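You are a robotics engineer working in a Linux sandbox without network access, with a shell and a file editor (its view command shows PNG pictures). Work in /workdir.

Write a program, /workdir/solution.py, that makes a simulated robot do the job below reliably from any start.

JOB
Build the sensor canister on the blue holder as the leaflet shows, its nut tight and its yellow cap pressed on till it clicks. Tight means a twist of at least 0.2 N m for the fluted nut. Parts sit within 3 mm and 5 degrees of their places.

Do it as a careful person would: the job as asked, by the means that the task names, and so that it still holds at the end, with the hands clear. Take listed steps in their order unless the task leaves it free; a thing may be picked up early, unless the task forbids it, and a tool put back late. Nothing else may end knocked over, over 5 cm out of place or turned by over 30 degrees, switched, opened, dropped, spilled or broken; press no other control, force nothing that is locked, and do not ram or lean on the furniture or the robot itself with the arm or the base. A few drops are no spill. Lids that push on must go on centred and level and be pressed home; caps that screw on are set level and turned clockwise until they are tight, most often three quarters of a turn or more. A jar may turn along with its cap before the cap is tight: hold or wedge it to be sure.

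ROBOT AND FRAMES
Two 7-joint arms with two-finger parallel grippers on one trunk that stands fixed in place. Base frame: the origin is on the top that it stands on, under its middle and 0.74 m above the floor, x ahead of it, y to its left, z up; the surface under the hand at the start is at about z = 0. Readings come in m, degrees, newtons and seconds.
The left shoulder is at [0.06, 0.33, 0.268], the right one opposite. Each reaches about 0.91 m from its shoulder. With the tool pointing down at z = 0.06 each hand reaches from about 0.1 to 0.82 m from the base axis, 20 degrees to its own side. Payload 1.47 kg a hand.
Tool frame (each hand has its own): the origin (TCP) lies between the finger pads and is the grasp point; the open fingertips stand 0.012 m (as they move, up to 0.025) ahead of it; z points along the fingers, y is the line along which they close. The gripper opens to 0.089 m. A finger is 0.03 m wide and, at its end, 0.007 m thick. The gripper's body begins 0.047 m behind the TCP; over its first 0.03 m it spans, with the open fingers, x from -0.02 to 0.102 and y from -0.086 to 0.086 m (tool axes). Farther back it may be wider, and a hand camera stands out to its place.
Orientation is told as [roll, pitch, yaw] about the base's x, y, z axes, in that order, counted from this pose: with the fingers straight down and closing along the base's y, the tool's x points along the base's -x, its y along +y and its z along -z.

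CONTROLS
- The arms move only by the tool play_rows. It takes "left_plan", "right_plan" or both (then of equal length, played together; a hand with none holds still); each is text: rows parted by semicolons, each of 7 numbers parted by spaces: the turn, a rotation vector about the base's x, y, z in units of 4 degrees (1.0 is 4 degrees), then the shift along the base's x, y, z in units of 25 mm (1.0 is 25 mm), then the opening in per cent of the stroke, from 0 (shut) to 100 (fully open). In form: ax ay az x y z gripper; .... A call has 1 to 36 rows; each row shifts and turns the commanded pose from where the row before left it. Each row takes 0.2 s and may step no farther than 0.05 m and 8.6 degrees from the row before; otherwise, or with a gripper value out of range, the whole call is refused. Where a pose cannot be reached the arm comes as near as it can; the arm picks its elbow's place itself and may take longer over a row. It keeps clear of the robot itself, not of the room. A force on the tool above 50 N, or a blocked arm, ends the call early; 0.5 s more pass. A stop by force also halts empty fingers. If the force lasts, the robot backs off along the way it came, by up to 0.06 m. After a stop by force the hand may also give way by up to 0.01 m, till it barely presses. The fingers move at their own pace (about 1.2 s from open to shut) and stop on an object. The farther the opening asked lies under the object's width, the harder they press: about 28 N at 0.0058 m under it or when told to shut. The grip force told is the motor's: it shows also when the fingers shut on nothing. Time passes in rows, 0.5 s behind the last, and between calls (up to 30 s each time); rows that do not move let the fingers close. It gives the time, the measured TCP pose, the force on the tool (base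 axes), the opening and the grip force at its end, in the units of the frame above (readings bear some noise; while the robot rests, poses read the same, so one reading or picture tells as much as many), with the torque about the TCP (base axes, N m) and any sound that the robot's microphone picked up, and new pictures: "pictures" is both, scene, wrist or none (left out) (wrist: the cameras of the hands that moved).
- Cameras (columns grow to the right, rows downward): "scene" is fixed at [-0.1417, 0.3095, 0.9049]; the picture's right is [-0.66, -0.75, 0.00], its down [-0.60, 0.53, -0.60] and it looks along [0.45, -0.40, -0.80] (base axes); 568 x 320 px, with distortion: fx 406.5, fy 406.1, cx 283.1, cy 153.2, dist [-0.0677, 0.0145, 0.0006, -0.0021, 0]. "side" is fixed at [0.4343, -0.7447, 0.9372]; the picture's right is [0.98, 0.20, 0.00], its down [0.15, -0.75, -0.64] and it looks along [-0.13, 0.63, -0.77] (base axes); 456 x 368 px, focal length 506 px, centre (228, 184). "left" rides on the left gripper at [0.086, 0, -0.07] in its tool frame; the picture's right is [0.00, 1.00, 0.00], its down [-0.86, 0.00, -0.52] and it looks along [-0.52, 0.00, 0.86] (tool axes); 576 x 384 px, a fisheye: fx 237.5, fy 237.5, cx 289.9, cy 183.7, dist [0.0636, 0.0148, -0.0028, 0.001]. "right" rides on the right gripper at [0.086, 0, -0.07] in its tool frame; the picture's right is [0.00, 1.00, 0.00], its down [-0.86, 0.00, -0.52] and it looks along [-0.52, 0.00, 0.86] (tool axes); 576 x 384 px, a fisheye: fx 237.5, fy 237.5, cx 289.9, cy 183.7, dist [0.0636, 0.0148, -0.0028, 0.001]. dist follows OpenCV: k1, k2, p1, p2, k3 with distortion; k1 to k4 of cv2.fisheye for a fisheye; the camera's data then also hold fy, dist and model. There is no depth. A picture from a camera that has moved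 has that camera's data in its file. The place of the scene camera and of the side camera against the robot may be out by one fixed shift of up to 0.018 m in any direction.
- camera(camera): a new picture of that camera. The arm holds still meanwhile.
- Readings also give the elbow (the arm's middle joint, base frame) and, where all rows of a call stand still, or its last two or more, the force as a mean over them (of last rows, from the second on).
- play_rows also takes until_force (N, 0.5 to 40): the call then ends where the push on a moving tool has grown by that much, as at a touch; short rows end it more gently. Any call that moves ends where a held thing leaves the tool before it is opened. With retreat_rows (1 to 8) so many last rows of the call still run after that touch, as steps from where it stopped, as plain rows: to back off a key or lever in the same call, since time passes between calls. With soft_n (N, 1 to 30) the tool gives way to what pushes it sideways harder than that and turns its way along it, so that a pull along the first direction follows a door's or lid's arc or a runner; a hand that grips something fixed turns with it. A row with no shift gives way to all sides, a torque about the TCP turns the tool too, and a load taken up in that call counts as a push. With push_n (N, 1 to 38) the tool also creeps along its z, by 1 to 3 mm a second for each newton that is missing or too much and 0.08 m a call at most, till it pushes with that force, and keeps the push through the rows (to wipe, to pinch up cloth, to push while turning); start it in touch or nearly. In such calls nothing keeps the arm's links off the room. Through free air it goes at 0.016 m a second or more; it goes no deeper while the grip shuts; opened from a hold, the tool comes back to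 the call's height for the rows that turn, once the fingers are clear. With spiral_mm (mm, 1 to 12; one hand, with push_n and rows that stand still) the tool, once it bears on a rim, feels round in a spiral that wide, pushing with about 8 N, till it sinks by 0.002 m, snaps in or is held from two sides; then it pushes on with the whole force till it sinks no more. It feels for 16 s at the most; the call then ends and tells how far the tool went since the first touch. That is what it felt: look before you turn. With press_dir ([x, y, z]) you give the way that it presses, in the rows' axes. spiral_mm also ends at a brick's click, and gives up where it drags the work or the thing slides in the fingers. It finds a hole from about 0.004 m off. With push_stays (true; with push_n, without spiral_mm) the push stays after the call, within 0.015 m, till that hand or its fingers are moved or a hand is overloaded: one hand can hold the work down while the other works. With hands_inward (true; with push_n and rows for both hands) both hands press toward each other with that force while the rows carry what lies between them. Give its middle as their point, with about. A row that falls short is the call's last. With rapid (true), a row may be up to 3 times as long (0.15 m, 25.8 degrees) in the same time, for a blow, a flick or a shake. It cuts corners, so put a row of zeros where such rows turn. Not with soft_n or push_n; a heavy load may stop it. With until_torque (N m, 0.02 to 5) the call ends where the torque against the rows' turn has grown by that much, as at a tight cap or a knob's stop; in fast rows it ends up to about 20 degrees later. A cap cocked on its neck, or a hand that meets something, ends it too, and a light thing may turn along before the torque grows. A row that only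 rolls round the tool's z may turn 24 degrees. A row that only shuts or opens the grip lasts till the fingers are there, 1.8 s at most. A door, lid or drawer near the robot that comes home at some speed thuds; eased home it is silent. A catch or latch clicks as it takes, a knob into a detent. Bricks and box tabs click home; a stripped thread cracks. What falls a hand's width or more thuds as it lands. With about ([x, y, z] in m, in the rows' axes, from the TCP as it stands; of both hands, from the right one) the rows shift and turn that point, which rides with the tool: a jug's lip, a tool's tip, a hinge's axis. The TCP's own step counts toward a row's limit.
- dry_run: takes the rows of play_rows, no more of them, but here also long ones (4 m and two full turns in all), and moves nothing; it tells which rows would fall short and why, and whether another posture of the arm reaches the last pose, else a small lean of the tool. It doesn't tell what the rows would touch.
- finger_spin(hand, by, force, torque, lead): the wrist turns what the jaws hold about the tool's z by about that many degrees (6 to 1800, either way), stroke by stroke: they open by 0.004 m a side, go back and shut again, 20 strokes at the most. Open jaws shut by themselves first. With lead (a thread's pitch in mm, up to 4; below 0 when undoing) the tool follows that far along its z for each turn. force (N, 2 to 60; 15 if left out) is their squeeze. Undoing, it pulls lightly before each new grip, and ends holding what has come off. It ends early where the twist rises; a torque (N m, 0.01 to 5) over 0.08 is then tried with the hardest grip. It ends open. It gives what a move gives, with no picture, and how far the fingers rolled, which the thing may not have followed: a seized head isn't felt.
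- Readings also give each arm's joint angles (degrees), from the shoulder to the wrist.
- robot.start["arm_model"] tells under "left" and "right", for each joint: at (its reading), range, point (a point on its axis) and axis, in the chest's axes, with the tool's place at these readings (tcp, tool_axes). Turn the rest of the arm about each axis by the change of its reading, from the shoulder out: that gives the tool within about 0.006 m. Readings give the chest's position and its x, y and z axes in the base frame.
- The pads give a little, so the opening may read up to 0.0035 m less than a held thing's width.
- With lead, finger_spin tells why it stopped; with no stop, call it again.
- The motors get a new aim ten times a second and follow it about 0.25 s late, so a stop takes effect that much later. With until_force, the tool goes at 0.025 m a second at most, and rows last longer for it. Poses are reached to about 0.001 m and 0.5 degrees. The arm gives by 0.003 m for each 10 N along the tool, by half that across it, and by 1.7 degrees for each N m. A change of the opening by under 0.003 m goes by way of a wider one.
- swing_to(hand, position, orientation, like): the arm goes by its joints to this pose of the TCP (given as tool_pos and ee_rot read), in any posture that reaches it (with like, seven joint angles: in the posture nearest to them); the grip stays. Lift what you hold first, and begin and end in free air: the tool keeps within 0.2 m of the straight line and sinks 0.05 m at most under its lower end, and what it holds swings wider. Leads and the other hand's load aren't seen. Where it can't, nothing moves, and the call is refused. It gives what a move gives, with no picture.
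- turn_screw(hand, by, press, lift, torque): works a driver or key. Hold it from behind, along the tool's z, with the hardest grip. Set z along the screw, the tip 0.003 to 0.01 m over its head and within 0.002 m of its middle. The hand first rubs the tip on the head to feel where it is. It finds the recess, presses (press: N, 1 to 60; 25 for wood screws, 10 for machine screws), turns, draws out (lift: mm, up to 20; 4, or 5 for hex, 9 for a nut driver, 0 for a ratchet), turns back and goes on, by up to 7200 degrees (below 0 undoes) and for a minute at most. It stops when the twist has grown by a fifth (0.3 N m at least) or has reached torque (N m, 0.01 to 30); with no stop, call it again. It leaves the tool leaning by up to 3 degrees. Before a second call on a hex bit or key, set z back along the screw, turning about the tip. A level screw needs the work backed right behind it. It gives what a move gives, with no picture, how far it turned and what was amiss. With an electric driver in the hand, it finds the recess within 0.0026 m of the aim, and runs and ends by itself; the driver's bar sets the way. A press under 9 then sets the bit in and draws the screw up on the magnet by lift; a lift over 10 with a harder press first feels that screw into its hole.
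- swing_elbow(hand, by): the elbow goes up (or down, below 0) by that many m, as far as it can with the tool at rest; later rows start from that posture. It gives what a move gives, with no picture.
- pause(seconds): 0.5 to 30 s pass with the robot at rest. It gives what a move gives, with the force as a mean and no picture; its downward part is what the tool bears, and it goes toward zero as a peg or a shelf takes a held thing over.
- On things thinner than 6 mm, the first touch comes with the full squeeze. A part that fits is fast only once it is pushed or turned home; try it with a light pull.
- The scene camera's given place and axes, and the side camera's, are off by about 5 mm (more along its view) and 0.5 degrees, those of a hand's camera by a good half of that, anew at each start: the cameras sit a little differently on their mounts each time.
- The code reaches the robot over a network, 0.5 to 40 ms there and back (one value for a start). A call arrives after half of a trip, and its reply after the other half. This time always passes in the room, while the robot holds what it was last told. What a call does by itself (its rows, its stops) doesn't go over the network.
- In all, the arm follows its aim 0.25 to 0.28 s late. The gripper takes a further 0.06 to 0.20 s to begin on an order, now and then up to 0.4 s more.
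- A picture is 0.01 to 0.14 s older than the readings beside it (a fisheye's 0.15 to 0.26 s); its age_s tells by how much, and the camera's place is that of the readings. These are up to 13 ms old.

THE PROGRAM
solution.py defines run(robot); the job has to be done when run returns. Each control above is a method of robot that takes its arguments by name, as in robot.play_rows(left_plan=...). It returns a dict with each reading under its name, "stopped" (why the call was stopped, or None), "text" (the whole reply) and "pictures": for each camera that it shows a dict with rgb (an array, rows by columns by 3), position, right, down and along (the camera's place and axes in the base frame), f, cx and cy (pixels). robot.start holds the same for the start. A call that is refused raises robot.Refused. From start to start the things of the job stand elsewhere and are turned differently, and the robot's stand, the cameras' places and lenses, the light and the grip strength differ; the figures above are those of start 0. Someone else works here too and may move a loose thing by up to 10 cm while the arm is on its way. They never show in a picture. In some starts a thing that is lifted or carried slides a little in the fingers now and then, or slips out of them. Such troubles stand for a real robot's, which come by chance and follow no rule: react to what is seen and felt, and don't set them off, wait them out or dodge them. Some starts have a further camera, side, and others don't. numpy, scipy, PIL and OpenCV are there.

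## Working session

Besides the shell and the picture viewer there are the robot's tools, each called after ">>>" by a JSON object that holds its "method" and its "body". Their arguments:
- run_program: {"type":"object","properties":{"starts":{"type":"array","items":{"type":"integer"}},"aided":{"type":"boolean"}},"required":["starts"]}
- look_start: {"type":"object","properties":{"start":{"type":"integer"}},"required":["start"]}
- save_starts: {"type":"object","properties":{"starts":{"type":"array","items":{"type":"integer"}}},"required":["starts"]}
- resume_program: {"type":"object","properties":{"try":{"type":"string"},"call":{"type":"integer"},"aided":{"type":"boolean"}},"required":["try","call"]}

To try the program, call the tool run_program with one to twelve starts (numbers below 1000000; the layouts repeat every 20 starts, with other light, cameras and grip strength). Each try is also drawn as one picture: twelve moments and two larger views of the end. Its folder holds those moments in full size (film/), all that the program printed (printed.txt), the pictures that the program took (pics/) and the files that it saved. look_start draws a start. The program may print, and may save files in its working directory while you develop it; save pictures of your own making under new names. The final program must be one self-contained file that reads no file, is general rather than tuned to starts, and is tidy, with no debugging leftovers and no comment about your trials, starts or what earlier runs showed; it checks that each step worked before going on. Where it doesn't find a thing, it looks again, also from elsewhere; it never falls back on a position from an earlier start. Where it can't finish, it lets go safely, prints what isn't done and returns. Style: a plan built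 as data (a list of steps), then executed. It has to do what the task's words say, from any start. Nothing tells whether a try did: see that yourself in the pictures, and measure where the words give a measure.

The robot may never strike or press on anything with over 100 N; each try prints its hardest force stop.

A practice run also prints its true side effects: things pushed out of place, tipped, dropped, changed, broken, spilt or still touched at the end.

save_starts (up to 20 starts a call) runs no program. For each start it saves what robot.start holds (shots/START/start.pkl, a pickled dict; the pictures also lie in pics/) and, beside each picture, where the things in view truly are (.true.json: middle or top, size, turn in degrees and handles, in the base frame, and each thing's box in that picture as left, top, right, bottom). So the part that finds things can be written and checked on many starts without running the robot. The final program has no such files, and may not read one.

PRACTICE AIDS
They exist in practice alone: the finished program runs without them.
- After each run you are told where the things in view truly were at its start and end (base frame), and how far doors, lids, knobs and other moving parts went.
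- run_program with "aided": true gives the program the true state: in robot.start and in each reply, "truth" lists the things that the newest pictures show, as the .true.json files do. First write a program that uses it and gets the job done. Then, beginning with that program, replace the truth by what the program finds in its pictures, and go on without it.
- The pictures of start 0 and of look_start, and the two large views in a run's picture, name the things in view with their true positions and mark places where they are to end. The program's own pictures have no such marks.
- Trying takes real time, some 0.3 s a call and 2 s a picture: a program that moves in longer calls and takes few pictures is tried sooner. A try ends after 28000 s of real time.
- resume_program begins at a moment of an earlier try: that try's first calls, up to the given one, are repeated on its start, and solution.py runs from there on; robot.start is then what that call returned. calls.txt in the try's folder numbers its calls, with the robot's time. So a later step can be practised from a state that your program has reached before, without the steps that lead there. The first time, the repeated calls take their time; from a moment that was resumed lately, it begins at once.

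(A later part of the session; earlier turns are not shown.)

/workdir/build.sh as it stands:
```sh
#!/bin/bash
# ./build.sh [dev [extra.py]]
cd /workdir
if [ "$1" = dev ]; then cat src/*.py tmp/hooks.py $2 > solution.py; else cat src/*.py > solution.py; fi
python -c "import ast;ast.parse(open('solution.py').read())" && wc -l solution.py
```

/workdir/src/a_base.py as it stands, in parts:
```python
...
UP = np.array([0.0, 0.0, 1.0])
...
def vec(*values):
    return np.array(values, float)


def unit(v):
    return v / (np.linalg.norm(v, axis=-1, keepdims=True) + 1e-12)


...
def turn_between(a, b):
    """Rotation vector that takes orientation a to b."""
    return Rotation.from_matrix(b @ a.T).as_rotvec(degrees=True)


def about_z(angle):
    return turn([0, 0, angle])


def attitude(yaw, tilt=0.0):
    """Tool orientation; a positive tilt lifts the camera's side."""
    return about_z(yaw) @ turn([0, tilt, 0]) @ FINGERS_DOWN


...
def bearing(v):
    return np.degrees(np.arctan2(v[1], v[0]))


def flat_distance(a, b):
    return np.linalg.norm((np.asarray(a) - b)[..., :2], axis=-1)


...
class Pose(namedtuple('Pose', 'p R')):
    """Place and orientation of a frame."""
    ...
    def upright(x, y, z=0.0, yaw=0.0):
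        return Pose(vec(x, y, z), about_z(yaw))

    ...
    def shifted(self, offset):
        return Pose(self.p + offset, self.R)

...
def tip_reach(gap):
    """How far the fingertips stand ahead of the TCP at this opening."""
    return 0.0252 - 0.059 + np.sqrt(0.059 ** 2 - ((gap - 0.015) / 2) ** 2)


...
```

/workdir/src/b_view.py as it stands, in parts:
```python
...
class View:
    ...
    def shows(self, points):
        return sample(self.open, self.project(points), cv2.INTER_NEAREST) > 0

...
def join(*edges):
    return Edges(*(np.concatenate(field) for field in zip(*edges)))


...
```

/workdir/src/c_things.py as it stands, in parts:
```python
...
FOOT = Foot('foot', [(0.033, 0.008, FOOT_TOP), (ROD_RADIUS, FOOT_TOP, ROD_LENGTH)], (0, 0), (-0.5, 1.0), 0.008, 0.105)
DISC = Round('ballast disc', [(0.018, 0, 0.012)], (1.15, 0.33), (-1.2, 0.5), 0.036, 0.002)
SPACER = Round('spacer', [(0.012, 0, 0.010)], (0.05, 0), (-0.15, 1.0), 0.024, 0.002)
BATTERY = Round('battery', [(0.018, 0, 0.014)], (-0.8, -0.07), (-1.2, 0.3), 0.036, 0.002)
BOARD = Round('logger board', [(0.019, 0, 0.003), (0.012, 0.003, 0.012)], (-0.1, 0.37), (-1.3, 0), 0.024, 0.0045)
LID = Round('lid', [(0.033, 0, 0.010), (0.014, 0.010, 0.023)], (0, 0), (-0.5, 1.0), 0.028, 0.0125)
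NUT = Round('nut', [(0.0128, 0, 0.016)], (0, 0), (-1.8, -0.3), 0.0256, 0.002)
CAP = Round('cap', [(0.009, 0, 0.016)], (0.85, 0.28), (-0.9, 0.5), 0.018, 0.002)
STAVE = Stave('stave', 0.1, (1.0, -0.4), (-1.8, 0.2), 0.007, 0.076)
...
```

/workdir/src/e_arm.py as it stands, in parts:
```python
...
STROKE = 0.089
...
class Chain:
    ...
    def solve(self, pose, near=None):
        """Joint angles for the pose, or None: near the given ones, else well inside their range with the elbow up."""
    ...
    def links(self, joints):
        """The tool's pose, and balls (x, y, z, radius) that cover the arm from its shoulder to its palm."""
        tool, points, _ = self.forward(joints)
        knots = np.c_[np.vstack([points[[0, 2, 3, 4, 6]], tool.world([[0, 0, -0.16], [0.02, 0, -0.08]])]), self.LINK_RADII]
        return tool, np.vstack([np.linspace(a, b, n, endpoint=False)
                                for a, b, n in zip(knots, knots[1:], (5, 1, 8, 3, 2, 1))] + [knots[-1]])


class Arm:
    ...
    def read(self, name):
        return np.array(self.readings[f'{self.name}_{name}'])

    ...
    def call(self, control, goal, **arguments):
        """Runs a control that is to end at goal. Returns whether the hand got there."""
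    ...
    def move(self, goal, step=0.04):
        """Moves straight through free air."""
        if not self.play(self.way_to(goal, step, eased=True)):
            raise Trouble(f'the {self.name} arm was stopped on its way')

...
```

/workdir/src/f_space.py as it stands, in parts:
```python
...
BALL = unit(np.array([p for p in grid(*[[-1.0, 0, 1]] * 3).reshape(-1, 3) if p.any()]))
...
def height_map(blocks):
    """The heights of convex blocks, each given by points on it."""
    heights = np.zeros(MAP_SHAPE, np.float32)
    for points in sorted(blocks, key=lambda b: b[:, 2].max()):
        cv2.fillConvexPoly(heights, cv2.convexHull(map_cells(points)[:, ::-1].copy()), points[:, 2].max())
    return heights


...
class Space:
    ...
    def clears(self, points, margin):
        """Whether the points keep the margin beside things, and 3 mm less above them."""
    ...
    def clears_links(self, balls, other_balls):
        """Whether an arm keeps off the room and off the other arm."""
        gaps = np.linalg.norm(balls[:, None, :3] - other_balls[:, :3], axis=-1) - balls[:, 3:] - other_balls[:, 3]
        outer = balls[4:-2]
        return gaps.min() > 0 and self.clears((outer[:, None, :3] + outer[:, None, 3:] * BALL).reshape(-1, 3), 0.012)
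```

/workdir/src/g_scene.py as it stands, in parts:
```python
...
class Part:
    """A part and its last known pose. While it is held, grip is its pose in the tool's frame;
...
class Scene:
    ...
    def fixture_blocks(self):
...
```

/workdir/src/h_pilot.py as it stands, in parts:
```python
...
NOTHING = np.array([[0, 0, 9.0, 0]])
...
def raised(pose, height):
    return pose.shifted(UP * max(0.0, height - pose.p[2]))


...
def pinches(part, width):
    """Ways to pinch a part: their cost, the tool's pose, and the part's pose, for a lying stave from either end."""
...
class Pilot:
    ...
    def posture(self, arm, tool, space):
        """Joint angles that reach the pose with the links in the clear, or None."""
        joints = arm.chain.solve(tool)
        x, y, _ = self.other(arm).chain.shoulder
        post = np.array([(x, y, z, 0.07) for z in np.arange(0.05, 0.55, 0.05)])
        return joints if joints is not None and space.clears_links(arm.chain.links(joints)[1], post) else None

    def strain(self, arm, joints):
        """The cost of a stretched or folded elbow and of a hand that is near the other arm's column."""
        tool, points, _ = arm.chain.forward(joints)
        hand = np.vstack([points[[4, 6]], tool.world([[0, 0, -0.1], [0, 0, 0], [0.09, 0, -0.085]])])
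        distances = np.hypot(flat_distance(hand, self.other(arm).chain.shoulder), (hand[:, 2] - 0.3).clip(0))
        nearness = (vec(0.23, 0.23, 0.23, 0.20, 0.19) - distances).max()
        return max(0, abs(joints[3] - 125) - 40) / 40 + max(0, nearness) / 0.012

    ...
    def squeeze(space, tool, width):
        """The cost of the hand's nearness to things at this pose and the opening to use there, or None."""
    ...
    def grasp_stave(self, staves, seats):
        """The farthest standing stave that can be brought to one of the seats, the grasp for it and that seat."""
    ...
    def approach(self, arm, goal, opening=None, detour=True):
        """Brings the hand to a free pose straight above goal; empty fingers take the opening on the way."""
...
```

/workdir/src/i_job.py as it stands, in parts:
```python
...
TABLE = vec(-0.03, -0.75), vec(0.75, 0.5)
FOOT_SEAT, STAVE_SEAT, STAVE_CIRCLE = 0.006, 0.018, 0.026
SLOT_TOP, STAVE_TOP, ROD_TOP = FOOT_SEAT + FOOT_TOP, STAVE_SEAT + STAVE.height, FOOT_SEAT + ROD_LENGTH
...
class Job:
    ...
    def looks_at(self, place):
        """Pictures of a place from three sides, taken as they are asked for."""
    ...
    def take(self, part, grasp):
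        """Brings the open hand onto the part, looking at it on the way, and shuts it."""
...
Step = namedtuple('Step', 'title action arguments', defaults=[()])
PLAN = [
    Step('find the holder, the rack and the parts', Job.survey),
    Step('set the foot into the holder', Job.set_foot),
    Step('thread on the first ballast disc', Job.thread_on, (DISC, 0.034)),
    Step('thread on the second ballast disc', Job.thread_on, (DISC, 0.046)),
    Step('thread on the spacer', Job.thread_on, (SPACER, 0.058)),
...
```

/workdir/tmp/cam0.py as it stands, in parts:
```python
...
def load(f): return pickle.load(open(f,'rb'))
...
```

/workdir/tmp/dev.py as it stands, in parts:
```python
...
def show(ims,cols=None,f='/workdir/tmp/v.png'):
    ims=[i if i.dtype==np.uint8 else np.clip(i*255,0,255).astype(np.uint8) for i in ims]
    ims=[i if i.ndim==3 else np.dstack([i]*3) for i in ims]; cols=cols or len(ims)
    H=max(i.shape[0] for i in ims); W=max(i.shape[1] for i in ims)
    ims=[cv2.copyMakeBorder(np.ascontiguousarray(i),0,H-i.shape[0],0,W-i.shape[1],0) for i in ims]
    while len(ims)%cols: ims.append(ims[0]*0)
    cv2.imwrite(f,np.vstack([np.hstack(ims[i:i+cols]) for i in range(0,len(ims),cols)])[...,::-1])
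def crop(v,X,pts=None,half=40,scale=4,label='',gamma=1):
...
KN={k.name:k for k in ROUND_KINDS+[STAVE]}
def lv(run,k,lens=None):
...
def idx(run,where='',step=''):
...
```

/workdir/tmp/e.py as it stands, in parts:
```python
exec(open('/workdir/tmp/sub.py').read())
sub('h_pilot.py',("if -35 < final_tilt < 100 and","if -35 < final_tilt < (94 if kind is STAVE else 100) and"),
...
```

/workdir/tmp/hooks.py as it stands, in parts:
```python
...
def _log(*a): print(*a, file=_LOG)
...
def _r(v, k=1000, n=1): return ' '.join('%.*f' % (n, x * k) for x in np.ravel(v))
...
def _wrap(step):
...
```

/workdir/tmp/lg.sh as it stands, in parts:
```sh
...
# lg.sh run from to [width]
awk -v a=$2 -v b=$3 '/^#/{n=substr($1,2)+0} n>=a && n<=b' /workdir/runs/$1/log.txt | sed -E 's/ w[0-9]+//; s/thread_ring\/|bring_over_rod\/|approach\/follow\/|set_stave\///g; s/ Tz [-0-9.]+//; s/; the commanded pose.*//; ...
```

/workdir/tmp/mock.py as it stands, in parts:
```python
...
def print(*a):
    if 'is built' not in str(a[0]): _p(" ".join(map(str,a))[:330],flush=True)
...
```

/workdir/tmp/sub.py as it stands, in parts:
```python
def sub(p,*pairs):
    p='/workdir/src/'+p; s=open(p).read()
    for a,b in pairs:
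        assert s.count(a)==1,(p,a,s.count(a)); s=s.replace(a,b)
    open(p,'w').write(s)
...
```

View /workdir/tmp/v.png

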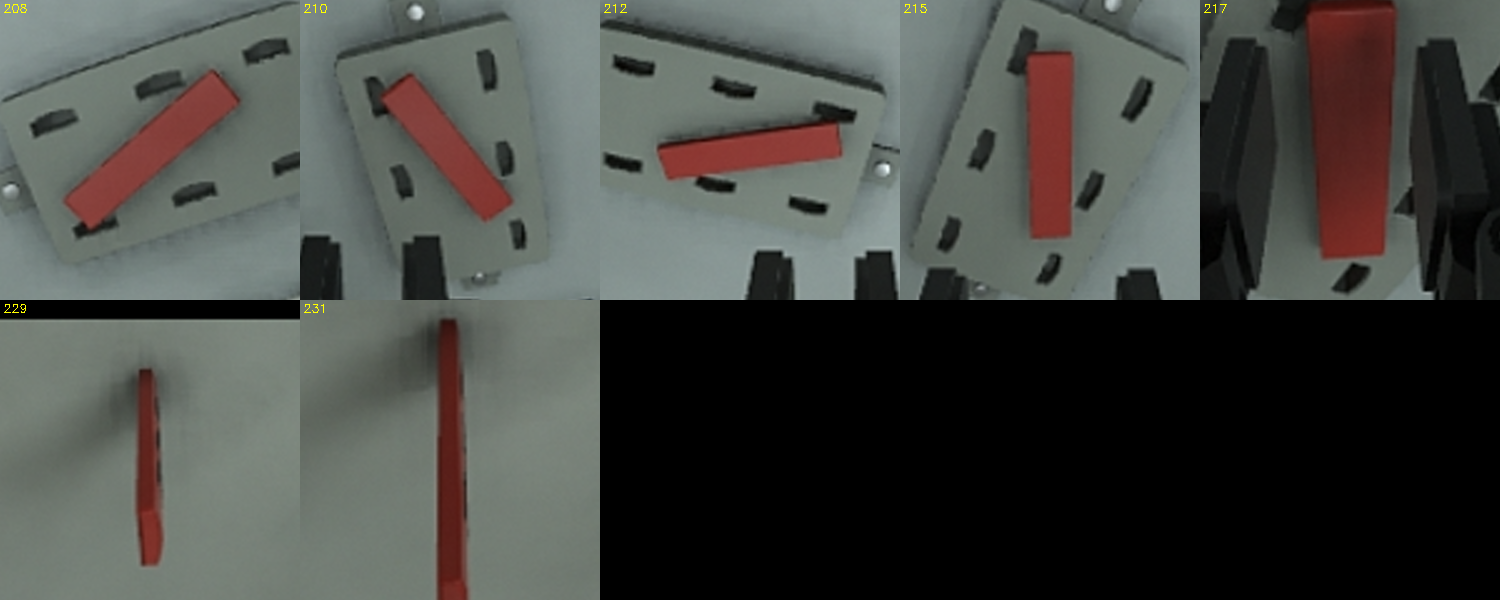

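```bash
cd /workdir && cat > tmp/t1.py <<'E'
exec(open('/workdir/tmp/dev.py').read())
r='022_start5'
ims=[]
for k in idx(r,'','lid')[-1:]+idx(r,'','nut')[-1:]+idx(r,'','cap')[-1:]:
    v=lv(r,k); ims.append(crop(v,(0.429,-0.207,0.07),None,60,3,str(k),1.5))
r='022_start18'
for k in idx(r,'look_round')[::-1][:6]:
    v=lv(r,k)
    if v.shows(vec(.07,-.215,0)): ims.append(crop(v,(0.07,-0.215,0.0),None,120,1.5,str(k)))
show(ims[:6],3)
E
python tmp/t1.py; cat tmp/mock.py; ls runs/022_start5/film | tail -3; grep -A12 "second" runs/019_start18/log.txt | sed -E 's/ err.* F / F /; s/ Tz [-0-9.]+//' | cut -c1-250 | head -14
```

```text
exec(open('/workdir/tmp/dev.py').read())
SC=pickle.load(open('/workdir/tmp/scenes.pkl','rb'))
class Fake:
    class Refused(Exception): pass
    def __init__(s,n):
        s.start=pickle.load(open(f'/workdir/shots/{n}/start.pkl','rb')); s.t=0; s.log=[]; s.width=None
    def put(s,h,pose,q):
        return {h+'_tool_pos':pose.p,h+'_ee_rot':Rotation.from_matrix(pose.R@FINGERS_DOWN).as_euler('xyz',degrees=True),h+'_joint angles':q,'stopped':None,'text':''}
    def arm(s,h): return [a for a in s.job.arms if a.name==h][0]
    def swing_to(s,hand,position,orientation,like):
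        a=s.arm(hand); s.t+=1.5+np.abs(a.joints-like).max()/70
        if s.job.pilot.active is not a: s.log.append('~'+hand[0])
        return s.put(hand,Pose(np.array(position),Rotation.from_euler('xyz',orientation,degrees=True).as_matrix()@FINGERS_DOWN),np.array(like))
    def finger_spin(s,hand,**k): s.t+=30; return {'stopped':'the twist at the wrist rose to the torque asked for','text':''}
    def play_rows(s,left_plan=None,right_plan=None,**k):
        h='left' if left_plan else 'right'; a=s.arm(h); p=a.aim; q=a.joints
        rows=np.array([r.split() for r in (left_plan or right_plan).split(';')],float); s.t+=0.5+0.2*len(rows)
        for r in rows:
            assert np.linalg.norm(r[3:6])<=2 and np.linalg.norm(r[:3])<=(6 if not r[3:6].any() else 2.15),r
            p=Pose(p.p+r[3:6]*0.025,turn(r[:3]*4)@p.R); q=a.chain.solve(p,q)
            assert q is not None and (np.abs(q[6])<175),(p,q)
        out=s.put(h,p,q); g=rows[-1,6]/100*STROKE
        if g==0: g=a.load_width if a.load else s.width
        out[h+'_finger_gap']=g
        if 'until_torque' in k and s.t%7<1.5: out['stopped']='torque'
        if k.get('until_force',0)>10: out['text']='heard: snap'
        return out
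def survey(job):
    d=SC[job.robot.n]; sc=job.scene
    job.look_round()
    sc.holder,sc.rack,sc.leaflet=(Pose(*d[k]) for k in ('holder','rack','leaflet')); sc.loose=[Part(KN[k],Pose(*p),k=='stave') for k,p in d['loose']]
    sc.fixtures=height_map(sc.fixture_blocks()); sc.clutter=d['clutter'].astype(np.float32)
    for arm in job.arms[::-1]:
        for swivel in (75,-75): job.pilot.approach(arm,camera_over(arm,sc.holder.p+UP*0.3,0,swivel))
    job.robot.log.clear()
PLAN[0]=PLAN[0]._replace(action=survey)
class FV:
    def __init__(s,a): s.tool=a.tool
Arm.look=lambda a:(a.play([a.aim]),FV(a))[1]
Job.sight=lambda *a:True
best_pose=lambda v,m,p,*a:p
presence=lambda *a:1
fit_held_stave=lambda v,p:p
_take=Job.take
def take(job,part,grasp):
    tilt=np.degrees(np.arcsin(grasp.tool.R[2,0])); lying=part.pose.lean>12
    job.robot.width=STAVE_WIDTH if part.kind is STAVE and lying else part.kind.width
    job.robot.log.append(f"{grasp.arm.name[0].upper()}{part.kind.name.split()[-1][:3]}"+'_'*int(lying)+(f"{tilt:+.0f}" if abs(tilt)>1 and (lying or part.kind is not STAVE) else '')+{14:'',12:"'",8:'!'}[round((grasp.opening-(job.robot.width if part.kind is not STAVE or lying else 0.022))*1000)]); return _take(job,part,grasp)
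Job.take=take
_i=Job.__init__
def init(job,robot): _i(job,robot); robot.job=job
Job.__init__=init
if os.environ.get('M2'): exec(open(os.environ['M2']).read())
import warnings; warnings.simplefilter("ignore"); _p=print
def print(*a):
    if 'is built' not in str(a[0]): _p(" ".join(map(str,a))[:330],flush=True)
for n in map(int,sys.argv[1:]) if len(sys.argv)>1 else range(20):
    r=Fake(n); r.n=n; t0=time.time(); run(r); print(n,'sim %.0f cpu %.1f'%(r.t,time.time()-t0),' '.join(r.log))
09_469s.png
10_594s.png
11_766s.png
```

View /workdir/tmp/v.png

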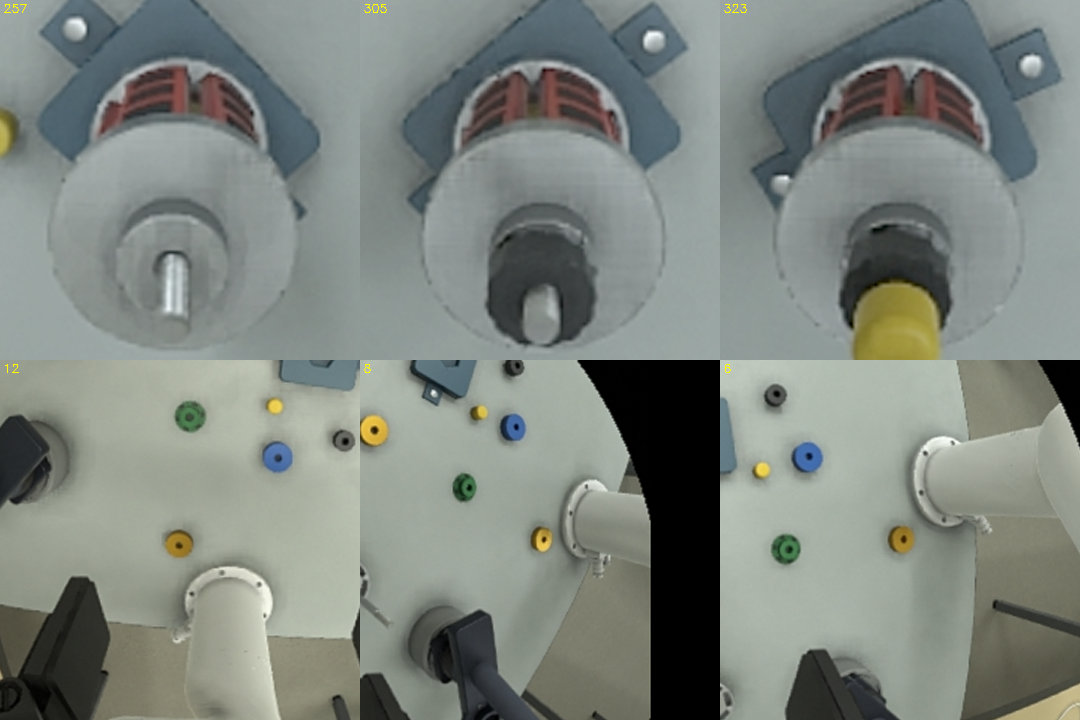

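```bash
cd /workdir && cat > tmp/t2.py <<'E'
exec(open('/workdir/tmp/dev.py').read())
SC=pickle.load(open('/workdir/tmp/scenes.pkl','rb'))
for n in range(20):
    d=SC[n]; out=[]
    for k,p in d['loose']:
        for nm,c in (('L',(.06,.33)),('R',(.06,-.33)),('P',(0,0))):
            r=np.hypot(*(p[0][:2]-c))
            if r<0.18: out.append(f'{k[-7:]} {nm} {r*1000:.0f} @{bearing(p[0][:2]-c):.0f}')
    print(n,out)
s=pickle.load(open('/workdir/shots/18/start.pkl','rb'))
class R: start=s
job=Job(R); sc=job.scene; d=SC[18]
sc.holder,sc.rack,sc.leaflet=(Pose(*d[k]) for k in ('holder','rack','leaflet')); sc.loose=[Part(KN[k],Pose(*p),k=='stave') for k,p in d['loose']]
sc.fixtures=height_map(sc.fixture_blocks()); sc.clutter=d['clutter'].astype(np.float32)
part=min(sc.loose,key=lambda p:flat_distance(p.pose.p,(.07,-.215,0)))
space=sc.space([part]); P=job.pilot; seen=set()
for cost,tool,pose in pinches(part,.036):
    fit=P.squeeze(space,tool,.036)
    if not fit: continue
    tilt=round(np.degrees(np.arcsin(tool.R[2,0]))); yaw=round(bearing(-tool.R[:,0]))
    if (tilt,yaw) in seen: continue
    seen.add((tilt,yaw)); o=[]
    for a in job.arms:
        j=P.posture(a,tool,space); j0=a.chain.solve(tool); j2=P.posture(a,raised(tool,.25),space)
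        o.append((a.name[0],j0 is not None,j is not None,j2 is not None, j is not None and round(P.strain(a,j),1), j is not None and j.round().tolist()))
    if o[0][2] or o[1][2]: print(tilt,yaw,round(cost,1),fit,[x for x in o if x[2]])
print(job.arms[1].chain.limits)
E
python tmp/t2.py | cut -c1-230
```

```text
0 []
1 ['nut R 148 @0']
2 []
3 ['nut R 113 @77']
4 ['st disc P 150 @51']
5 ['foot R 138 @69']
6 ['foot L 150 @-13', 'lid P 147 @0']
7 ['r board P 119 @-8']
8 []
9 ['foot P 169 @16', 'st disc P 154 @-39']
10 []
11 ['st disc R 165 @77']
12 []
13 ['st disc L 177 @-34', 'nut R 157 @3', 'cap R 147 @-23']
14 ['r board P 137 @4', 'nut R 174 @-21', 'cap R 118 @44']
15 ['foot P 178 @-20']
16 []
17 ['foot L 141 @-36']
18 ['st disc R 115 @85']
19 ['nut R 152 @35']
-16 -146 2.0 (0.7, 0.048) [('l', True, True, True, np.float64(7.5), [86.0, 27.0, 0.0, 118.0, 29.0, 30.0, 95.0])]
-24 -146 2.9 (0, 0.049999999999999996) [('l', True, True, True, np.float64(6.9), [84.0, 27.0, 0.0, 119.0, 46.0, 30.0, 79.0])]
-24 -86 2.9 (0.7, 0.048) [('l', True, True, False, np.float64(6.8), [85.0, 25.0, 0.0, 132.0, -27.0, -1.0, -154.0])]
-24 -71 2.9 (2.5, 0.044) [('l', True, True, False, np.float64(6.8), [85.0, 25.0, 0.0, 127.0, -54.0, 7.0, -114.0])]
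-32 -161 3.5 (0.7, 0.048) [('l', True, True, True, np.float64(6.8), [79.0, 31.0, 0.0, 113.0, 50.0, 43.0, 58.0])]
-32 -146 3.5 (0, 0.049999999999999996) [('l', True, True, True, np.float64(6.7), [82.0, 27.0, 0.0, 120.0, 61.0, 33.0, 63.0])]
[[-175.  175.]
 [-116.  118.]
 [-175.  175.]
 [  -3.  181.]
 [-175.  175.]
 [ -95.  178.]
 [-175.  175.]]
```

```bash
cd /workdir && cat >> tmp/t2.py <<'E'
print('----')
a=job.arms[1]
for tilt in (-16,-24,-32,-40):
  for yaw in (-176,-161,-146,-131,-116,-101,-86):
    R_=attitude(yaw,tilt); tool=Pose(part.pose.p+UP*(0.002+0.015*np.sin(np.radians(-tilt)))-R_@vec(0,0,tip_reach(.036)),R_)
    near=vec(60,20,0,150,0,0,0)
    j=a.chain.solve(tool,near); j2=a.chain.solve(raised(tool,.22),near)
    print(tilt,yaw,P.squeeze(space,tool,.036),a.chain.solve(tool) is not None,j is not None and (j.round().tolist(),space.clears_links(a.chain.links(j)[1],NOTHING)),j2 is not None and j2.round().tolist())
print(a.chain.points*1000,a.chain.axes,a.chain.at)
E
python tmp/t2.py | sed -n '/----/,$p' | cut -c1-230; grep -A8 "GRASP foot" runs/022_start5/log.txt | sed -E 's/ err.* F / F /; s/ Tz [-0-9.]+//' | cut -c1-250 | head -9
```

```text
----
-16 -176 None False ([59.0, -62.0, 0.0, 194.0, 15.0, 59.0, 46.0], False) [54.0, -75.0, 0.0, 165.0, 12.0, 100.0, 51.0]
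-16 -161 None False ([64.0, -51.0, 0.0, 190.0, 14.0, 53.0, 35.0], False) [59.0, -71.0, 0.0, 164.0, 10.0, 99.0, 41.0]
-16 -146 (0.7, 0.048) False ([69.0, -44.0, 0.0, 188.0, 12.0, 51.0, 26.0], False) [65.0, -67.0, 0.0, 163.0, 8.0, 98.0, 31.0]
-16 -131 (0, 0.049999999999999996) False ([73.0, -40.0, 0.0, 186.0, 9.0, 49.0, 18.0], False) [71.0, -64.0, 0.0, 161.0, 6.0, 98.0, 22.0]
-16 -116 (0, 0.049999999999999996) False ([78.0, -38.0, 0.0, 185.0, 5.0, 49.0, 10.0], False) [77.0, -63.0, 0.0, 161.0, 3.0, 98.0, 13.0]
-16 -101 (0, 0.049999999999999996) False ([83.0, -37.0, 0.0, 184.0, 1.0, 49.0, 3.0], False) [83.0, -62.0, 0.0, 160.0, 1.0, 97.0, 4.0]
-16 -86 (0, 0.049999999999999996) False ([88.0, -37.0, 0.0, 184.0, -2.0, 49.0, -4.0], False) [89.0, -62.0, 0.0, 160.0, -1.0, 97.0, -5.0]
-24 -176 None False ([51.0, -42.0, 0.0, 187.0, 22.0, 53.0, 31.0], False) [44.0, -67.0, 0.0, 164.0, 16.0, 102.0, 41.0]
-24 -161 (2.5, 0.044) False ([58.0, -34.0, 0.0, 184.0, 19.0, 51.0, 24.0], False) [52.0, -62.0, 0.0, 161.0, 13.0, 100.0, 33.0]
-24 -146 (0, 0.049999999999999996) False ([64.0, -29.0, 0.0, 181.0, 15.0, 51.0, 18.0], False) [60.0, -57.0, 0.0, 160.0, 10.0, 99.0, 25.0]
-24 -131 (0, 0.049999999999999996) False ([70.0, -26.0, 0.0, 179.0, 11.0, 50.0, 12.0], False) [67.0, -54.0, 0.0, 158.0, 7.0, 99.0, 18.0]
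-24 -116 (0, 0.049999999999999996) False ([76.0, -24.0, 0.0, 177.0, 6.0, 51.0, 7.0], False) [75.0, -52.0, 0.0, 157.0, 4.0, 99.0, 10.0]
-24 -101 (0, 0.049999999999999996) False ([82.0, -23.0, 0.0, 177.0, 2.0, 51.0, 2.0], False) [82.0, -51.0, 0.0, 157.0, 1.0, 99.0, 3.0]
-24 -86 None False ([89.0, -23.0, 0.0, 177.0, -3.0, 51.0, -3.0], False) [90.0, -51.0, 0.0, 157.0, -2.0, 99.0, -4.0]
-32 -176 None False ([45.0, -26.0, 0.0, 181.0, 26.0, 54.0, 20.0], False) [38.0, -58.0, 0.0, 162.0, 18.0, 103.0, 34.0]
-32 -161 (0, 0.049999999999999996) False ([52.0, -21.0, 0.0, 177.0, 21.0, 53.0, 16.0], False) [47.0, -52.0, 0.0, 159.0, 15.0, 102.0, 27.0]
-32 -146 (0, 0.049999999999999996) True ([60.0, -17.0, 0.0, 174.0, 17.0, 54.0, 12.0], False) [56.0, -48.0, 0.0, 156.0, 12.0, 101.0, 21.0]
-32 -131 (0, 0.049999999999999996) True ([67.0, -15.0, 0.0, 172.0, 12.0, 54.0, 9.0], False) [65.0, -44.0, 0.0, 155.0, 8.0, 101.0, 15.0]
-32 -116 (0, 0.049999999999999996) True ([75.0, -13.0, 0.0, 170.0, 7.0, 55.0, 5.0], False) [73.0, -42.0, 0.0, 153.0, 5.0, 100.0, 9.0]
-32 -101 (0, 0.049999999999999996) True ([82.0, -12.0, 0.0, 169.0, 2.0, 55.0, 1.0], False) [82.0, -41.0, 0.0, 153.0, 1.0, 100.0, 2.0]
-32 -86 None True ([90.0, -12.0, 0.0, 169.0, -3.0, 55.0, -2.0], False) [90.0, -41.0, 0.0, 153.0, -2.0, 100.0, -4.0]
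-40 -176 None True ([39.0, -14.0, 0.0, 175.0, 27.0, 56.0, 13.0], False) [33.0, -49.0, 0.0, 160.0, 19.0, 105.0, 28.0]
-40 -161 (0, 0.049999999999999996) True ([48.0, -10.0, 0.0, 171.0, 22.0, 57.0, 11.0], False) [43.0, -43.0, 0.0, 156.0, 16.0, 104.0, 23.0]
-40 -146 (0.7, 0.048) True ([56.0, -7.0, 0.0, 167.0, 17.0, 58.0, 9.0], True) [53.0, -38.0, 0.0, 153.0, 13.0, 103.0, 18.0]
-40 -131 (0.7, 0.048) True ([65.0, -4.0, 0.0, 165.0, 12.0, 59.0, 6.0], True) [63.0, -35.0, 0.0, 151.0, 9.0, 103.0, 13.0]
-40 -116 (0, 0.049999999999999996) True ([73.0, -3.0, 0.0, 163.0, 7.0, 60.0, 4.0], True) [72.0, -33.0, 0.0, 150.0, 5.0, 103.0, 7.0]
-40 -101 (0, 0.049999999999999996) True ([82.0, -2.0, 0.0, 162.0, 2.0, 60.0, 1.0], True) [81.0, -32.0, 0.0, 149.0, 2.0, 103.0, 2.0]
-40 -86 None True ([90.0, -2.0, 0.0, 162.0, -3.0, 60.0, -2.0], True) [91.0, -32.0, 0.0, 149.0, -2.0, 103.0, -3.0]
[[  60.07 -329.89  268.  ]
 [  60.07 -329.89  268.  ]
 [ -26.66 -208.51  520.2 ]
 [  18.64 -222.6   542.6 ]
 [ 337.67 -368.93  554.1 ]
 [ 337.67 -368.93  554.1 ]
 [ 404.68 -404.92  457.1 ]] [[ 0.    0.    1.  ]
 [ 0.81  0.58  0.  ]
 [-0.3   0.41  0.86]
 [ 0.41  0.87 -0.28]
 [ 0.87 -0.47 -0.18]
 [ 0.47  0.88  0.  ]
 [-0.   -0.   -1.  ]] [-54.48 -30.61  33.09 127.16  16.41  79.64 151.77]
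   GRASP foot right tilt -16 open 22 at 110.2 -200.8 18.0 lean 0
#22 t60.7 w118 r set_foot/take/approach p 250.9 -521.1 299.8 F 0.1 -0.7 0.9 gap 21.9 J -44 -42 -1 140 -0 82 1
#23 t63.4 w122 l set_foot/take/approach/make_way/swing p 320.3 260.6 300.1 F 0.0 0.0 -0.5 gap 88.5 J 14 -42 1 141 0 81 -0
#24 t66.2 w125 r set_foot/take/approach/swing p 112.4 -199.8 219.5 F 0.2 0.3 -0.1 gap 21.9 J 58 -58 1 159 6 94 17
#25 t66.9 w128 r set_foot/take p 112.3 -198.6 219.7 F 0.0 0.0 -0.7 gap 21.9 J 57 -58 2 159 6 94 17
    presence set_foot/take/sight 0.91
#26 t68.0 w129 r set_foot/take/move p 112.3 -198.5 203.8 F -0.3 -0.5 -1.0 gap 21.9 J 57 -58 2 162 6 92 17
#27 t72.4 w133 r set_foot/take/feel p 112.7 -198.7 134.4 F -0.5 0.3 -0.1 gap 21.9 J 57 -55 3 172 7 78 16
#28 t73.8 w135 r set_foot/take/set_fingers p 112.7 -198.7 134.4 F 0.5 0.4 0.9 gap 8.2 J 57 -55 3 172 7 78 16
```

```bash
cd /workdir
cat > tmp/x_dry.py <<'E'

def _dry(job):
    out = []
    base = job.arms[1].chain.shoulder * (1, 1, 0)
    for arm in job.arms[::-1]:
        home = Pose(vec(0.30, -0.20, 0.25), attitude(-150, -16))
        job.pilot.approach(arm, home, 0.05)
        for r, b, tilt, d in product((0.10, 0.115, 0.135), (0, 45, 85), (-16, -24, -32, -40), (-60, -30, 0, 30)):
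            R = attitude(b + d + 180, tilt); place = base + about_z(b) @ vec(r, 0, 0)
            tool = Pose(place + UP * (0.002 + 0.015 * np.sin(np.radians(-tilt))) - R @ vec(0, 0, tip_reach(.036)), R)
            if arm.chain.solve(tool, arm.joints) is None: continue
            res = []
            for push in ((0, 0.1) if arm.name == 'right' else (0.1,)):
                up = raised(tool, 0.22).shifted(about_z(b + d) @ vec(push, 0, 0))
                far = raised(tool, 0.22).shifted(about_z(b + d) @ vec(0.15, 0, 0))
                poses = [far, up, tool]
                plan = ';'.join(' '.join('%.4f' % x for x in [*turn_between(a.R, c.R) / 4, *(c.p - a.p) / 0.025, 56]) for a, c in zip([arm.aim] + poses, poses))
                try: text = job.robot.dry_run(**{arm.name + '_plan': plan})['text']
                except Exception as e: text = 'EXC ' + repr(e)
                res.append(text)
                if 'every row' in text: break
            out.append((arm.name, r, b, tilt, d, res)); _log(arm.name, r, b, tilt, d, *[' '.join(t.split())[:400] for t in res])
    _pk.dump(out, open('dry.pkl', 'wb'))
PLAN[1:] = [Step('dry', _dry)]
E
./build.sh dev tmp/x_dry.py
```

```text
1872 solution.py
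```

>>> {"method": "run_program", "body": {"starts": [18], "aided": true}}

```text
start 18: the program ran to its end; ended at 83 s after 336 calls; force stops 0; side effects: none; picture: runs/023_start18/film.png
truly, at the start (base frame, m): canister foot middle [0.149, 0.114, 0.079], turned -35.0 degrees; ballast disc middle [0.303, 0.003, 0.006], turned 122.0 degrees; ballast disc middle [0.07, -0.215, 0.006], turned -86.0 degrees; nylon spacer middle [0.279, 0.076, 0.005], turned 132.0 degrees; ring battery middle [0.241, -0.204, 0.007], turned -89.0 degrees; logger board middle [0.191, -0.099, 0.006], turned 30.0 degrees; force stave middle [0.489, -0.218, 0.054], turned -45.0 degrees; force stave middle [0.528, -0.257, 0.054], turned -45.0 degrees; force stave middle [0.567, -0.295, 0.054], turned -45.0 degrees; force stave middle [0.532, -0.175, 0.054], turned -45.0 degrees; force stave middle [0.571, -0.214, 0.054], turned -45.0 degrees; force stave middle [0.61, -0.253, 0.054], turned -45.0 degrees; canister lid middle [0.375, -0.464, 0.012], turned -87.0 degrees; fluted nut middle [0.318, -0.238, 0.008], turned -73.0 degrees; marker cap middle [0.276, -0.153, 0.008], turned 23.0 degrees; leaflet middle [0.56, -0.002, 0.133], turned -47.0 degrees
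truly, at the end (base frame, m): canister foot middle [0.149, 0.114, 0.079], turned -35.0 degrees; ballast disc middle [0.303, 0.003, 0.006], turned 122.0 degrees; ballast disc middle [0.07, -0.215, 0.006], turned -86.0 degrees; nylon spacer middle [0.279, 0.076, 0.005], turned 132.0 degrees; ring battery middle [0.241, -0.204, 0.007], turned -89.0 degrees; logger board middle [0.191, -0.099, 0.006], turned 30.0 degrees; force stave middle [0.489, -0.218, 0.054], turned -45.0 degrees; force stave middle [0.528, -0.257, 0.054], turned -45.0 degrees; force stave middle [0.567, -0.295, 0.054], turned -45.0 degrees; force stave middle [0.532, -0.175, 0.054], turned -45.0 degrees; force stave middle [0.571, -0.214, 0.054], turned -45.0 degrees; force stave middle [0.61, -0.253, 0.054], turned -45.0 degrees; canister lid middle [0.375, -0.464, 0.012], turned -87.0 degrees; fluted nut middle [0.318, -0.238, 0.008], turned -73.0 degrees; marker cap middle [0.276, -0.153, 0.008], turned 23.0 degrees; leaflet middle [0.56, -0.002, 0.133], turned -47.0 degrees
sim 78 spirals []
The canister is built.
```

```bash
cd /workdir && cat > tmp/t2.py <<'E'
import pickle,re,collections
D=pickle.load(open('runs/023_start18/dry.pkl','rb'))
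S=collections.Counter(re.sub(r'[-\d.]+','#',t) for d in D for t in d[5])
for k,v in S.most_common(12): print(v,' '.join(k.split())[:420])
def code(t):
    if 'every row' in t: return 'ok'
    m=re.findall(r'row (\d+)[^;]*?: ([^;]*); short by ([\d.]+) m and ([\d.]+)',t)
    return ','.join(f"{a}{'O' if 'other arm' in w else 'S' if 'itself' in w or 'own' in w else 'P' if 'meet' in w else 'J'}{float(s)*1000:.0f}" for a,w,s,g in m) or '?'
rows=collections.defaultdict(list)
for n,r,b,tilt,d,res in D: rows[n,r,b,tilt].append(f'{d}:'+'>'.join(map(code,res)))
for k,v in rows.items():
    if k[1]==0.115: print(k,*v)
E
python tmp/t2.py
```

```text
188 every row is in reach
22 right hand would fall short: row # (row #: the arm would meet the robot's body; short by # m and # degrees; no clear posture reaches the last pose from here)
22 right hand would fall short: row #, #, # (row #: the arm would meet the robot's body; short by # m and # degrees; another posture of the arm reaches the last pose)
19 right hand would fall short: row # (row #: the arm would meet the robot's body; short by # m and # degrees; another posture of the arm reaches the last pose)
14 left hand would fall short: row #, #, # (row #: the arm is stretched; short by # m and # degrees; another posture of the arm reaches the last pose)
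8 left hand would fall short: row #, #, # (row #: the arm would meet the robot's body; short by # m and # degrees; another posture of the arm reaches the last pose)
6 right hand would fall short: row # (row #: the arm would meet the robot's body; short by # m and # degrees; no clear posture reaches the last pose from here; it does with the tool turned by [#, #, #] degrees about the base axes)
4 left hand would fall short: row #, #, # (row #: the arm is stretched; short by # m and # degrees; no clear posture reaches the last pose from here)
4 left hand would fall short: row # (row #: the arm would meet the other arm; short by # m and # degrees; no clear posture reaches the last pose from here; it does with the tool turned by [#, #, #] degrees about the base axes)
4 left hand would fall short: row #, #, # (row #: the arm would meet the robot's body; short by # m and # degrees; no clear posture reaches the last pose from here; it does with the tool turned by [#, #, #] degrees about the base axes)
3 right hand would fall short: row #, # (row #: the arm would meet the robot's body; short by # m and # degrees; no clear posture reaches the last pose from here)
3 left hand would fall short: row # (row #: the arm would meet the other arm; short by # m and # degrees; no clear posture reaches the last pose from here)
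('right', 0.115, 0, -16) -60:3P79>3P15 -30:ok 0:ok 30:ok
('right', 0.115, 0, -24) -60:3P76>ok -30:ok 0:ok 30:ok
('right', 0.115, 0, -32) -60:3P73>ok -30:ok 0:ok 30:ok
('right', 0.115, 0, -40) -60:3P68>ok -30:ok 0:ok 30:ok
('right', 0.115, 45, -16) -60:3P35>3P16 -30:ok 0:ok 30:ok
('right', 0.115, 45, -24) -60:ok -30:ok 0:ok 30:ok
('right', 0.115, 45, -32) -60:ok -30:ok 0:ok 30:ok
('right', 0.115, 45, -40) -60:ok -30:ok 0:ok 30:ok
('right', 0.115, 85, -16) -60:3P17>3P16 -30:ok 0:ok 30:1P17>1P17
('right', 0.115, 85, -24) -60:ok -30:ok 0:ok 30:1P19>1P19
('right', 0.115, 85, -32) -60:ok -30:ok 0:ok 30:1P31>1P31
('right', 0.115, 85, -40) -60:ok -30:ok 0:ok 30:1P41>1P41
('left', 0.115, 0, -16) -30:1J121 0:1J43 30:ok
('left', 0.115, 0, -24) 0:1J52 30:ok
('left', 0.115, 0, -32) 0:1J57 30:ok
('left', 0.115, 0, -40) 0:1J62 30:ok
('left', 0.115, 45, -16) -60:1J9 -30:ok 0:ok 30:ok
('left', 0.115, 45, -24) -60:1J23 -30:ok 0:ok 30:ok
('left', 0.115, 45, -32) -60:1J32 -30:ok 0:ok 30:ok
('left', 0.115, 45, -40) -60:1J39 -30:ok 0:ok 30:ok
('left', 0.115, 85, -16) -60:3O168 -30:ok 0:ok 30:1P24
('left', 0.115, 85, -24) -60:ok -30:ok 0:ok 30:1P23
('left', 0.115, 85, -32) -60:ok -30:ok 0:ok 30:1P28
('left', 0.115, 85, -40) -60:ok -30:ok 0:ok 30:1P39
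```

```bash
cd /workdir && for r in 019_start2 019_start26 019_start5; do grep -B3 "^!! Slip" runs/$r/log.txt | sed -E 's/ w[0-9]+//; s/J [-0-9 ]+//; s/ Tz [-0-9.]+//' | cut -c1-330; done; grep -hE "GRASP (lid|foot)|FOUND" runs/022_start27/log.txt runs/022_start5/log.txt runs/022_start1/log.txt runs/022_start2/log.txt| cut -c1-200; cat > tmp/t2.py <<'E'
import pickle,re,collections
D=pickle.load(open('runs/023_start18/dry.pkl','rb'))
def code(t):
    if 'every row' in t: return 'ok'
    m=re.findall(r'row (\d+)[^;]*?: ([^;]*); short by ([\d.]+) m and ([\d.]+)',t)
    return ','.join(f"{a}{'O' if 'other arm' in w else 'P' if 'meet' in w else 'J'}{float(s)*1000:.0f}" for a,w,s,g in m) or '?'
rows=collections.defaultdict(list)
for n,r,b,tilt,d,res in D: rows[n,r,b,tilt].append(f'{d}:'+'>'.join(map(code,res)))
for k,v in rows.items():
    if k[1]!=0.115 and k[0]=='right' and k[3] in (-16,-32): print(k,*v)
E
python tmp/t2.py
```

```text
#59 t124.1 r thread_ring/bring_over_rod/fetch/take/set_fingers p 291.0 215.2 26.9 err -0.4 0.7 0.6 | -0.1 0.0 -0.2 F -0.1 -0.4 0.1 gap 35.8 
   SLIP ballast disc at 290.6 214.6 193.5
#60 t126.6 r thread_ring/bring_over_rod/approach/follow/move p 290.8 215.2 220.4 err -0.6 0.7 0.4 | -0.1 0.0 -0.2 F 0.4 -0.6 -0.1 gap 20.6 heard: thud
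!! Slip('the ballast disc slipped out of the fingers')
#113 t224.9 l set_stave/take/set_fingers p 451.3 -145.6 118.5 err -0.3 0.1 -0.7 | 0.2 -0.1 -0.0 F 1.0 -0.4 0.6 gap 6.8 
   SLIP stave at 451.2 -150.1 104.1
#114 t226.7 l set_stave/approach/follow/move p 450.9 -145.9 218.6 err -0.7 -0.2 -1.4 | 0.2 -0.2 0.0 F 0.2 0.9 -0.6 gap 0.2 
!! Slip('the stave slipped out of the fingers')
#37 t94.4 r set_foot/fetch/take/set_fingers p 112.7 -196.9 134.5 err 0.3 0.1 -0.8 | 0.0 0.1 -0.0 F 0.8 -0.4 -1.1 gap 8.1 
   SLIP foot at 109.7 -200.6 85.6
#38 t95.9 r set_foot/approach/follow/move p 112.1 -196.9 220.1 err -0.3 0.1 0.1 | 0.0 0.1 -0.0 F 0.0 0.6 0.1 gap 0.2 
!! Slip('the foot slipped out of the fingers')
   GRASP foot left tilt 0 open 22 at 461.2 -133.6 18.0 lean 0
   GRASP lid right tilt 0 open 42 at 468.1 -479.0 11.5 lean 0
   FOUND lid 477.3 -479.3 11.5 lean 0.0 x 1.00 -0.01 0.00 z 0.00 0.00 1.00 [('canister lid', [0.477, -0.479, 0.012], 0, 51.0)]
   GRASP lid right tilt 0 open 42 at 477.3 -479.3 11.5 lean 0
   GRASP foot right tilt -16 open 22 at 110.2 -200.8 18.0 lean 0
   FOUND foot 104.6 -199.2 18.0 lean 0.0 x 0.91 0.42 0.00 z 0.00 0.00 1.00 [('canister foot', [0.105, -0.199, 0.079], 0, 115.0)]
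   GRASP foot right tilt -16 open 22 at 104.6 -199.2 18.0 lean 0
   FOUND stave 630.5 -317.0 19.1 lean 89.8 x 0.01 0.02 -1.00 z 0.93 -0.37 0.00 [('force stave', [0.631, -0.317, 0.02], 90, -112.0)]
   GRASP lid right tilt 0 open 42 at 493.0 -585.4 11.5 lean 0
   GRASP foot right tilt 0 open 22 at 222.0 165.3 18.0 lean 0
   FOUND logger board 210.4 -45.2 6.0 lean 0.0 x 1.00 -0.03 0.00 z 0.00 0.00 1.00 [('logger board', [0.21, -0.045, 0.006], 0, 35.0)]
   GRASP lid right tilt -8 open 42 at 288.0 -308.8 11.5 lean 0
   GRASP foot left tilt 0 open 22 at 208.6 -30.7 18.0 lean 0
   FOUND battery 557.8 250.6 7.0 lean 0.0 x 1.00 -0.04 0.00 z 0.00 0.00 1.00 [('ring battery', [0.558, 0.251, 0.007], 0, -2.0)]
   GRASP lid right tilt -16 open 42 at 228.9 -415.4 11.5 lean 0
('right', 0.1, 0, -16) -60:2P14>3P58 -30:3P82>3P11 0:ok 30:3P82>3P11
('right', 0.1, 0, -32) -60:3P153>3P52 -30:3P75>ok 0:ok 30:3P75>ok
('right', 0.1, 45, -16) -60:2P9>3P68 -30:3P82>3P8 0:ok 30:3P6>ok
('right', 0.1, 45, -32) -60:3P147>3P50 -30:3P75>ok 0:ok 30:ok
('right', 0.1, 85, -16) -60:2P3>3J27 -30:3P9>3P8 0:ok 30:1P25>1P25
('right', 0.1, 85, -32) -60:3P72>ok -30:ok 0:ok 30:1P29>1P29
('right', 0.135, 0, -16) -60:ok -30:ok 0:ok 30:ok
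('right', 0.135, 0, -32) -60:ok -30:ok 0:ok 30:ok
('right', 0.135, 45, -16) -60:ok -30:ok 0:ok 30:ok
('right', 0.135, 45, -32) -60:ok -30:ok 0:ok 30:ok
('right', 0.135, 85, -16) -60:ok -30:ok 0:ok 30:1P5>1P5
('right', 0.135, 85, -32) -60:ok -30:ok 0:ok 30:1P34>1P34
```

```bash
cd /workdir && cat tmp/sub.py | head -20; cat > tmp/e1.py <<'E'
exec(open('/workdir/tmp/sub.py').read())
sub('f_space.py',('''        """Whether an arm keeps off the room and off the other arm."""
        gaps = np.linalg.norm(balls[:, None, :3] - other_balls[:, :3], axis=-1) - balls[:, 3:] - other_balls[:, 3]
        outer = balls[4:-2]
        return gaps.min() > 0 and self.clears((outer[:, None, :3] + outer[:, None, 3:] * BALL).reshape(-1, 3), 0.012)
''','''        """Whether an arm keeps off the room and off the other arm; off its own column it keeps by itself."""
        gaps = np.linalg.norm(balls[:, None, :3] - other_balls[:, :3], axis=-1) - balls[:, 3:] - other_balls[:, 3]
        skin = (balls[4:-2, None, :3] + balls[4:-2, None, 3:] * BALL).reshape(-1, 3)
        return gaps.min() > 0 and self.clears(skin[flat_distance(skin, balls[0, :3]) > 0.085], 0.012)
'''))
sub('i_job.py',('0.006, 0.018, 0.026','0.006, 0.018, 0.0254'))
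E
python tmp/e1.py && python tmp/mock.py 3 14 18 7 17 5 6 9 2>&1 | cut -c1-260
cat > tmp/x_drop.py <<'E'

_RNG = np.random.default_rng(int(abs(_tm.time()) * 1000) % 100000)
def _drop(job, kind):
    sc = job.scene
    if kind is STAVE:
        seat = sc.holder @ Pose.upright(0, 0, STAVE_SEAT)
        stave, grasp, seat = job.pilot.grasp_stave([p for p in sc.loose if p.kind is STAVE], [seat @ Pose.upright(0, 0, 0, y) for y in range(0, 360, 60)])
        arm = job.take(stave, grasp)
    else:
        part = [p for p in sc.loose if p.kind is kind][0]
        arm = job.take(part, job.pilot.grasp(part))
    part = arm.load
    arm.move(raised(arm.aim, 0.22))
    mode = int(_RNG.integers(3)); d = unit((sc.holder.p - arm.aim.p) * (1, 1, 0)) * (0, 0.02, 0.045)[mode]
    part.grip = arm.load = None; sc.loose.remove(part)
    rows = [[0, 0, 0, *(d / 0.025 * k), g] for k, g in ((.5, 0), (1, 100 * (arm.load_width + 0.008) / STROKE), (1, 100 * (arm.load_width + 0.008) / STROKE), (.5, 100 * (arm.load_width + 0.008) / STROKE))]
    arm.opening = arm.load_width + 0.008
    arm.call(job.robot.play_rows, arm.aim.shifted(3 * d), **{arm.name + '_plan': ';'.join(' '.join('%.4f' % x for x in r) for r in rows)})
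    at = arm.tool.p.copy(); k0 = _N[0]
    list(job.looks_at(at))
    _log('DROP', kind.name, mode, k0, _N[0], _r(at), 'from', _r(part.middle))
def _try(job, kind):
    try: _drop(job, kind)
    except (Trouble, IndexError) as e: print(kind.name, e)
PLAN[1:] = [_wrap(Step('drop ' + k.name, _try, (k,))) for k in (CAP, NUT, SPACER, BOARD, DISC, DISC, BATTERY, LID, FOOT, STAVE)] + [Step('round', Job.look_round)]
E
./build.sh dev tmp/x_drop.py
```

```text
def sub(p,*pairs):
    p='/workdir/src/'+p; s=open(p).read()
    for a,b in pairs:
        assert s.count(a)==1,(p,a,s.count(a)); s=s.replace(a,b)
    open(p,'w').write(s)
def between(p,a,b,new):
    p='/workdir/src/'+p; s=open(p).read(); i=s.index(a); j=s.index(b,i) if b else len(s)
    open(p,'w').write(s[:i]+new+s[j:])
3 sim 469 cpu 39.3 Lfoo Ldis Ldis Lspa' Lbat Lboa Lsta Lsta Rsta ~r ~l Rsta Rsta Rsta Rlid-8 Rnut-32 Rcap-16
14 sim 469 cpu 35.9 Lfoo Ldis Ldis Lspa Lbat Lboa Lsta Rsta ~r ~l Rsta Rsta Rsta Rsta Rlid' Rnut-16 Rcap-32
18 sim 476 cpu 27.9 Lfoo Ldis Rdis-32 ~r Rspa ~l Lbat ~l Lboa Rsta ~r Rsta Rsta Rsta Rsta Rsta Rlid Rnut Rcap+8'
7 sim 483 cpu 33.5 Lfoo Ldis Rdis ~r Rspa Rbat Rboa-8 Rsta Rsta Rsta Rsta Rsta Rsta Rlid Rnut Rcap
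17 sim 470 cpu 28.3 Lfoo-16 Rdis ~r Rdis Rspa Rbat Rboa Rsta Rsta Rsta Rsta Rsta Rsta Rlid-8 Rnut Rcap
5 sim 490 cpu 39.3 Rfoo-16 ~r Rdis Rdis+8 Rspa Rbat Rboa Rsta Rsta Rsta Rsta Rsta Rsta Rlid Rnut' Rcap-16
6 sim 485 cpu 26.3 Lfoo-16 Ldis Ldis Lspa Lbat Lboa Lsta Lsta Lsta Lsta Lsta Rsta ~r Rlid Rnut Rcap
9 sim 468 cpu 30.2 Lfoo Ldis-8' Ldis Lspa Lbat Lboa Lsta Rsta ~r ~l Rsta Rsta Rsta Rsta Rlid-16 Lnut ~l Rcap ~r
1873 solution.py
```

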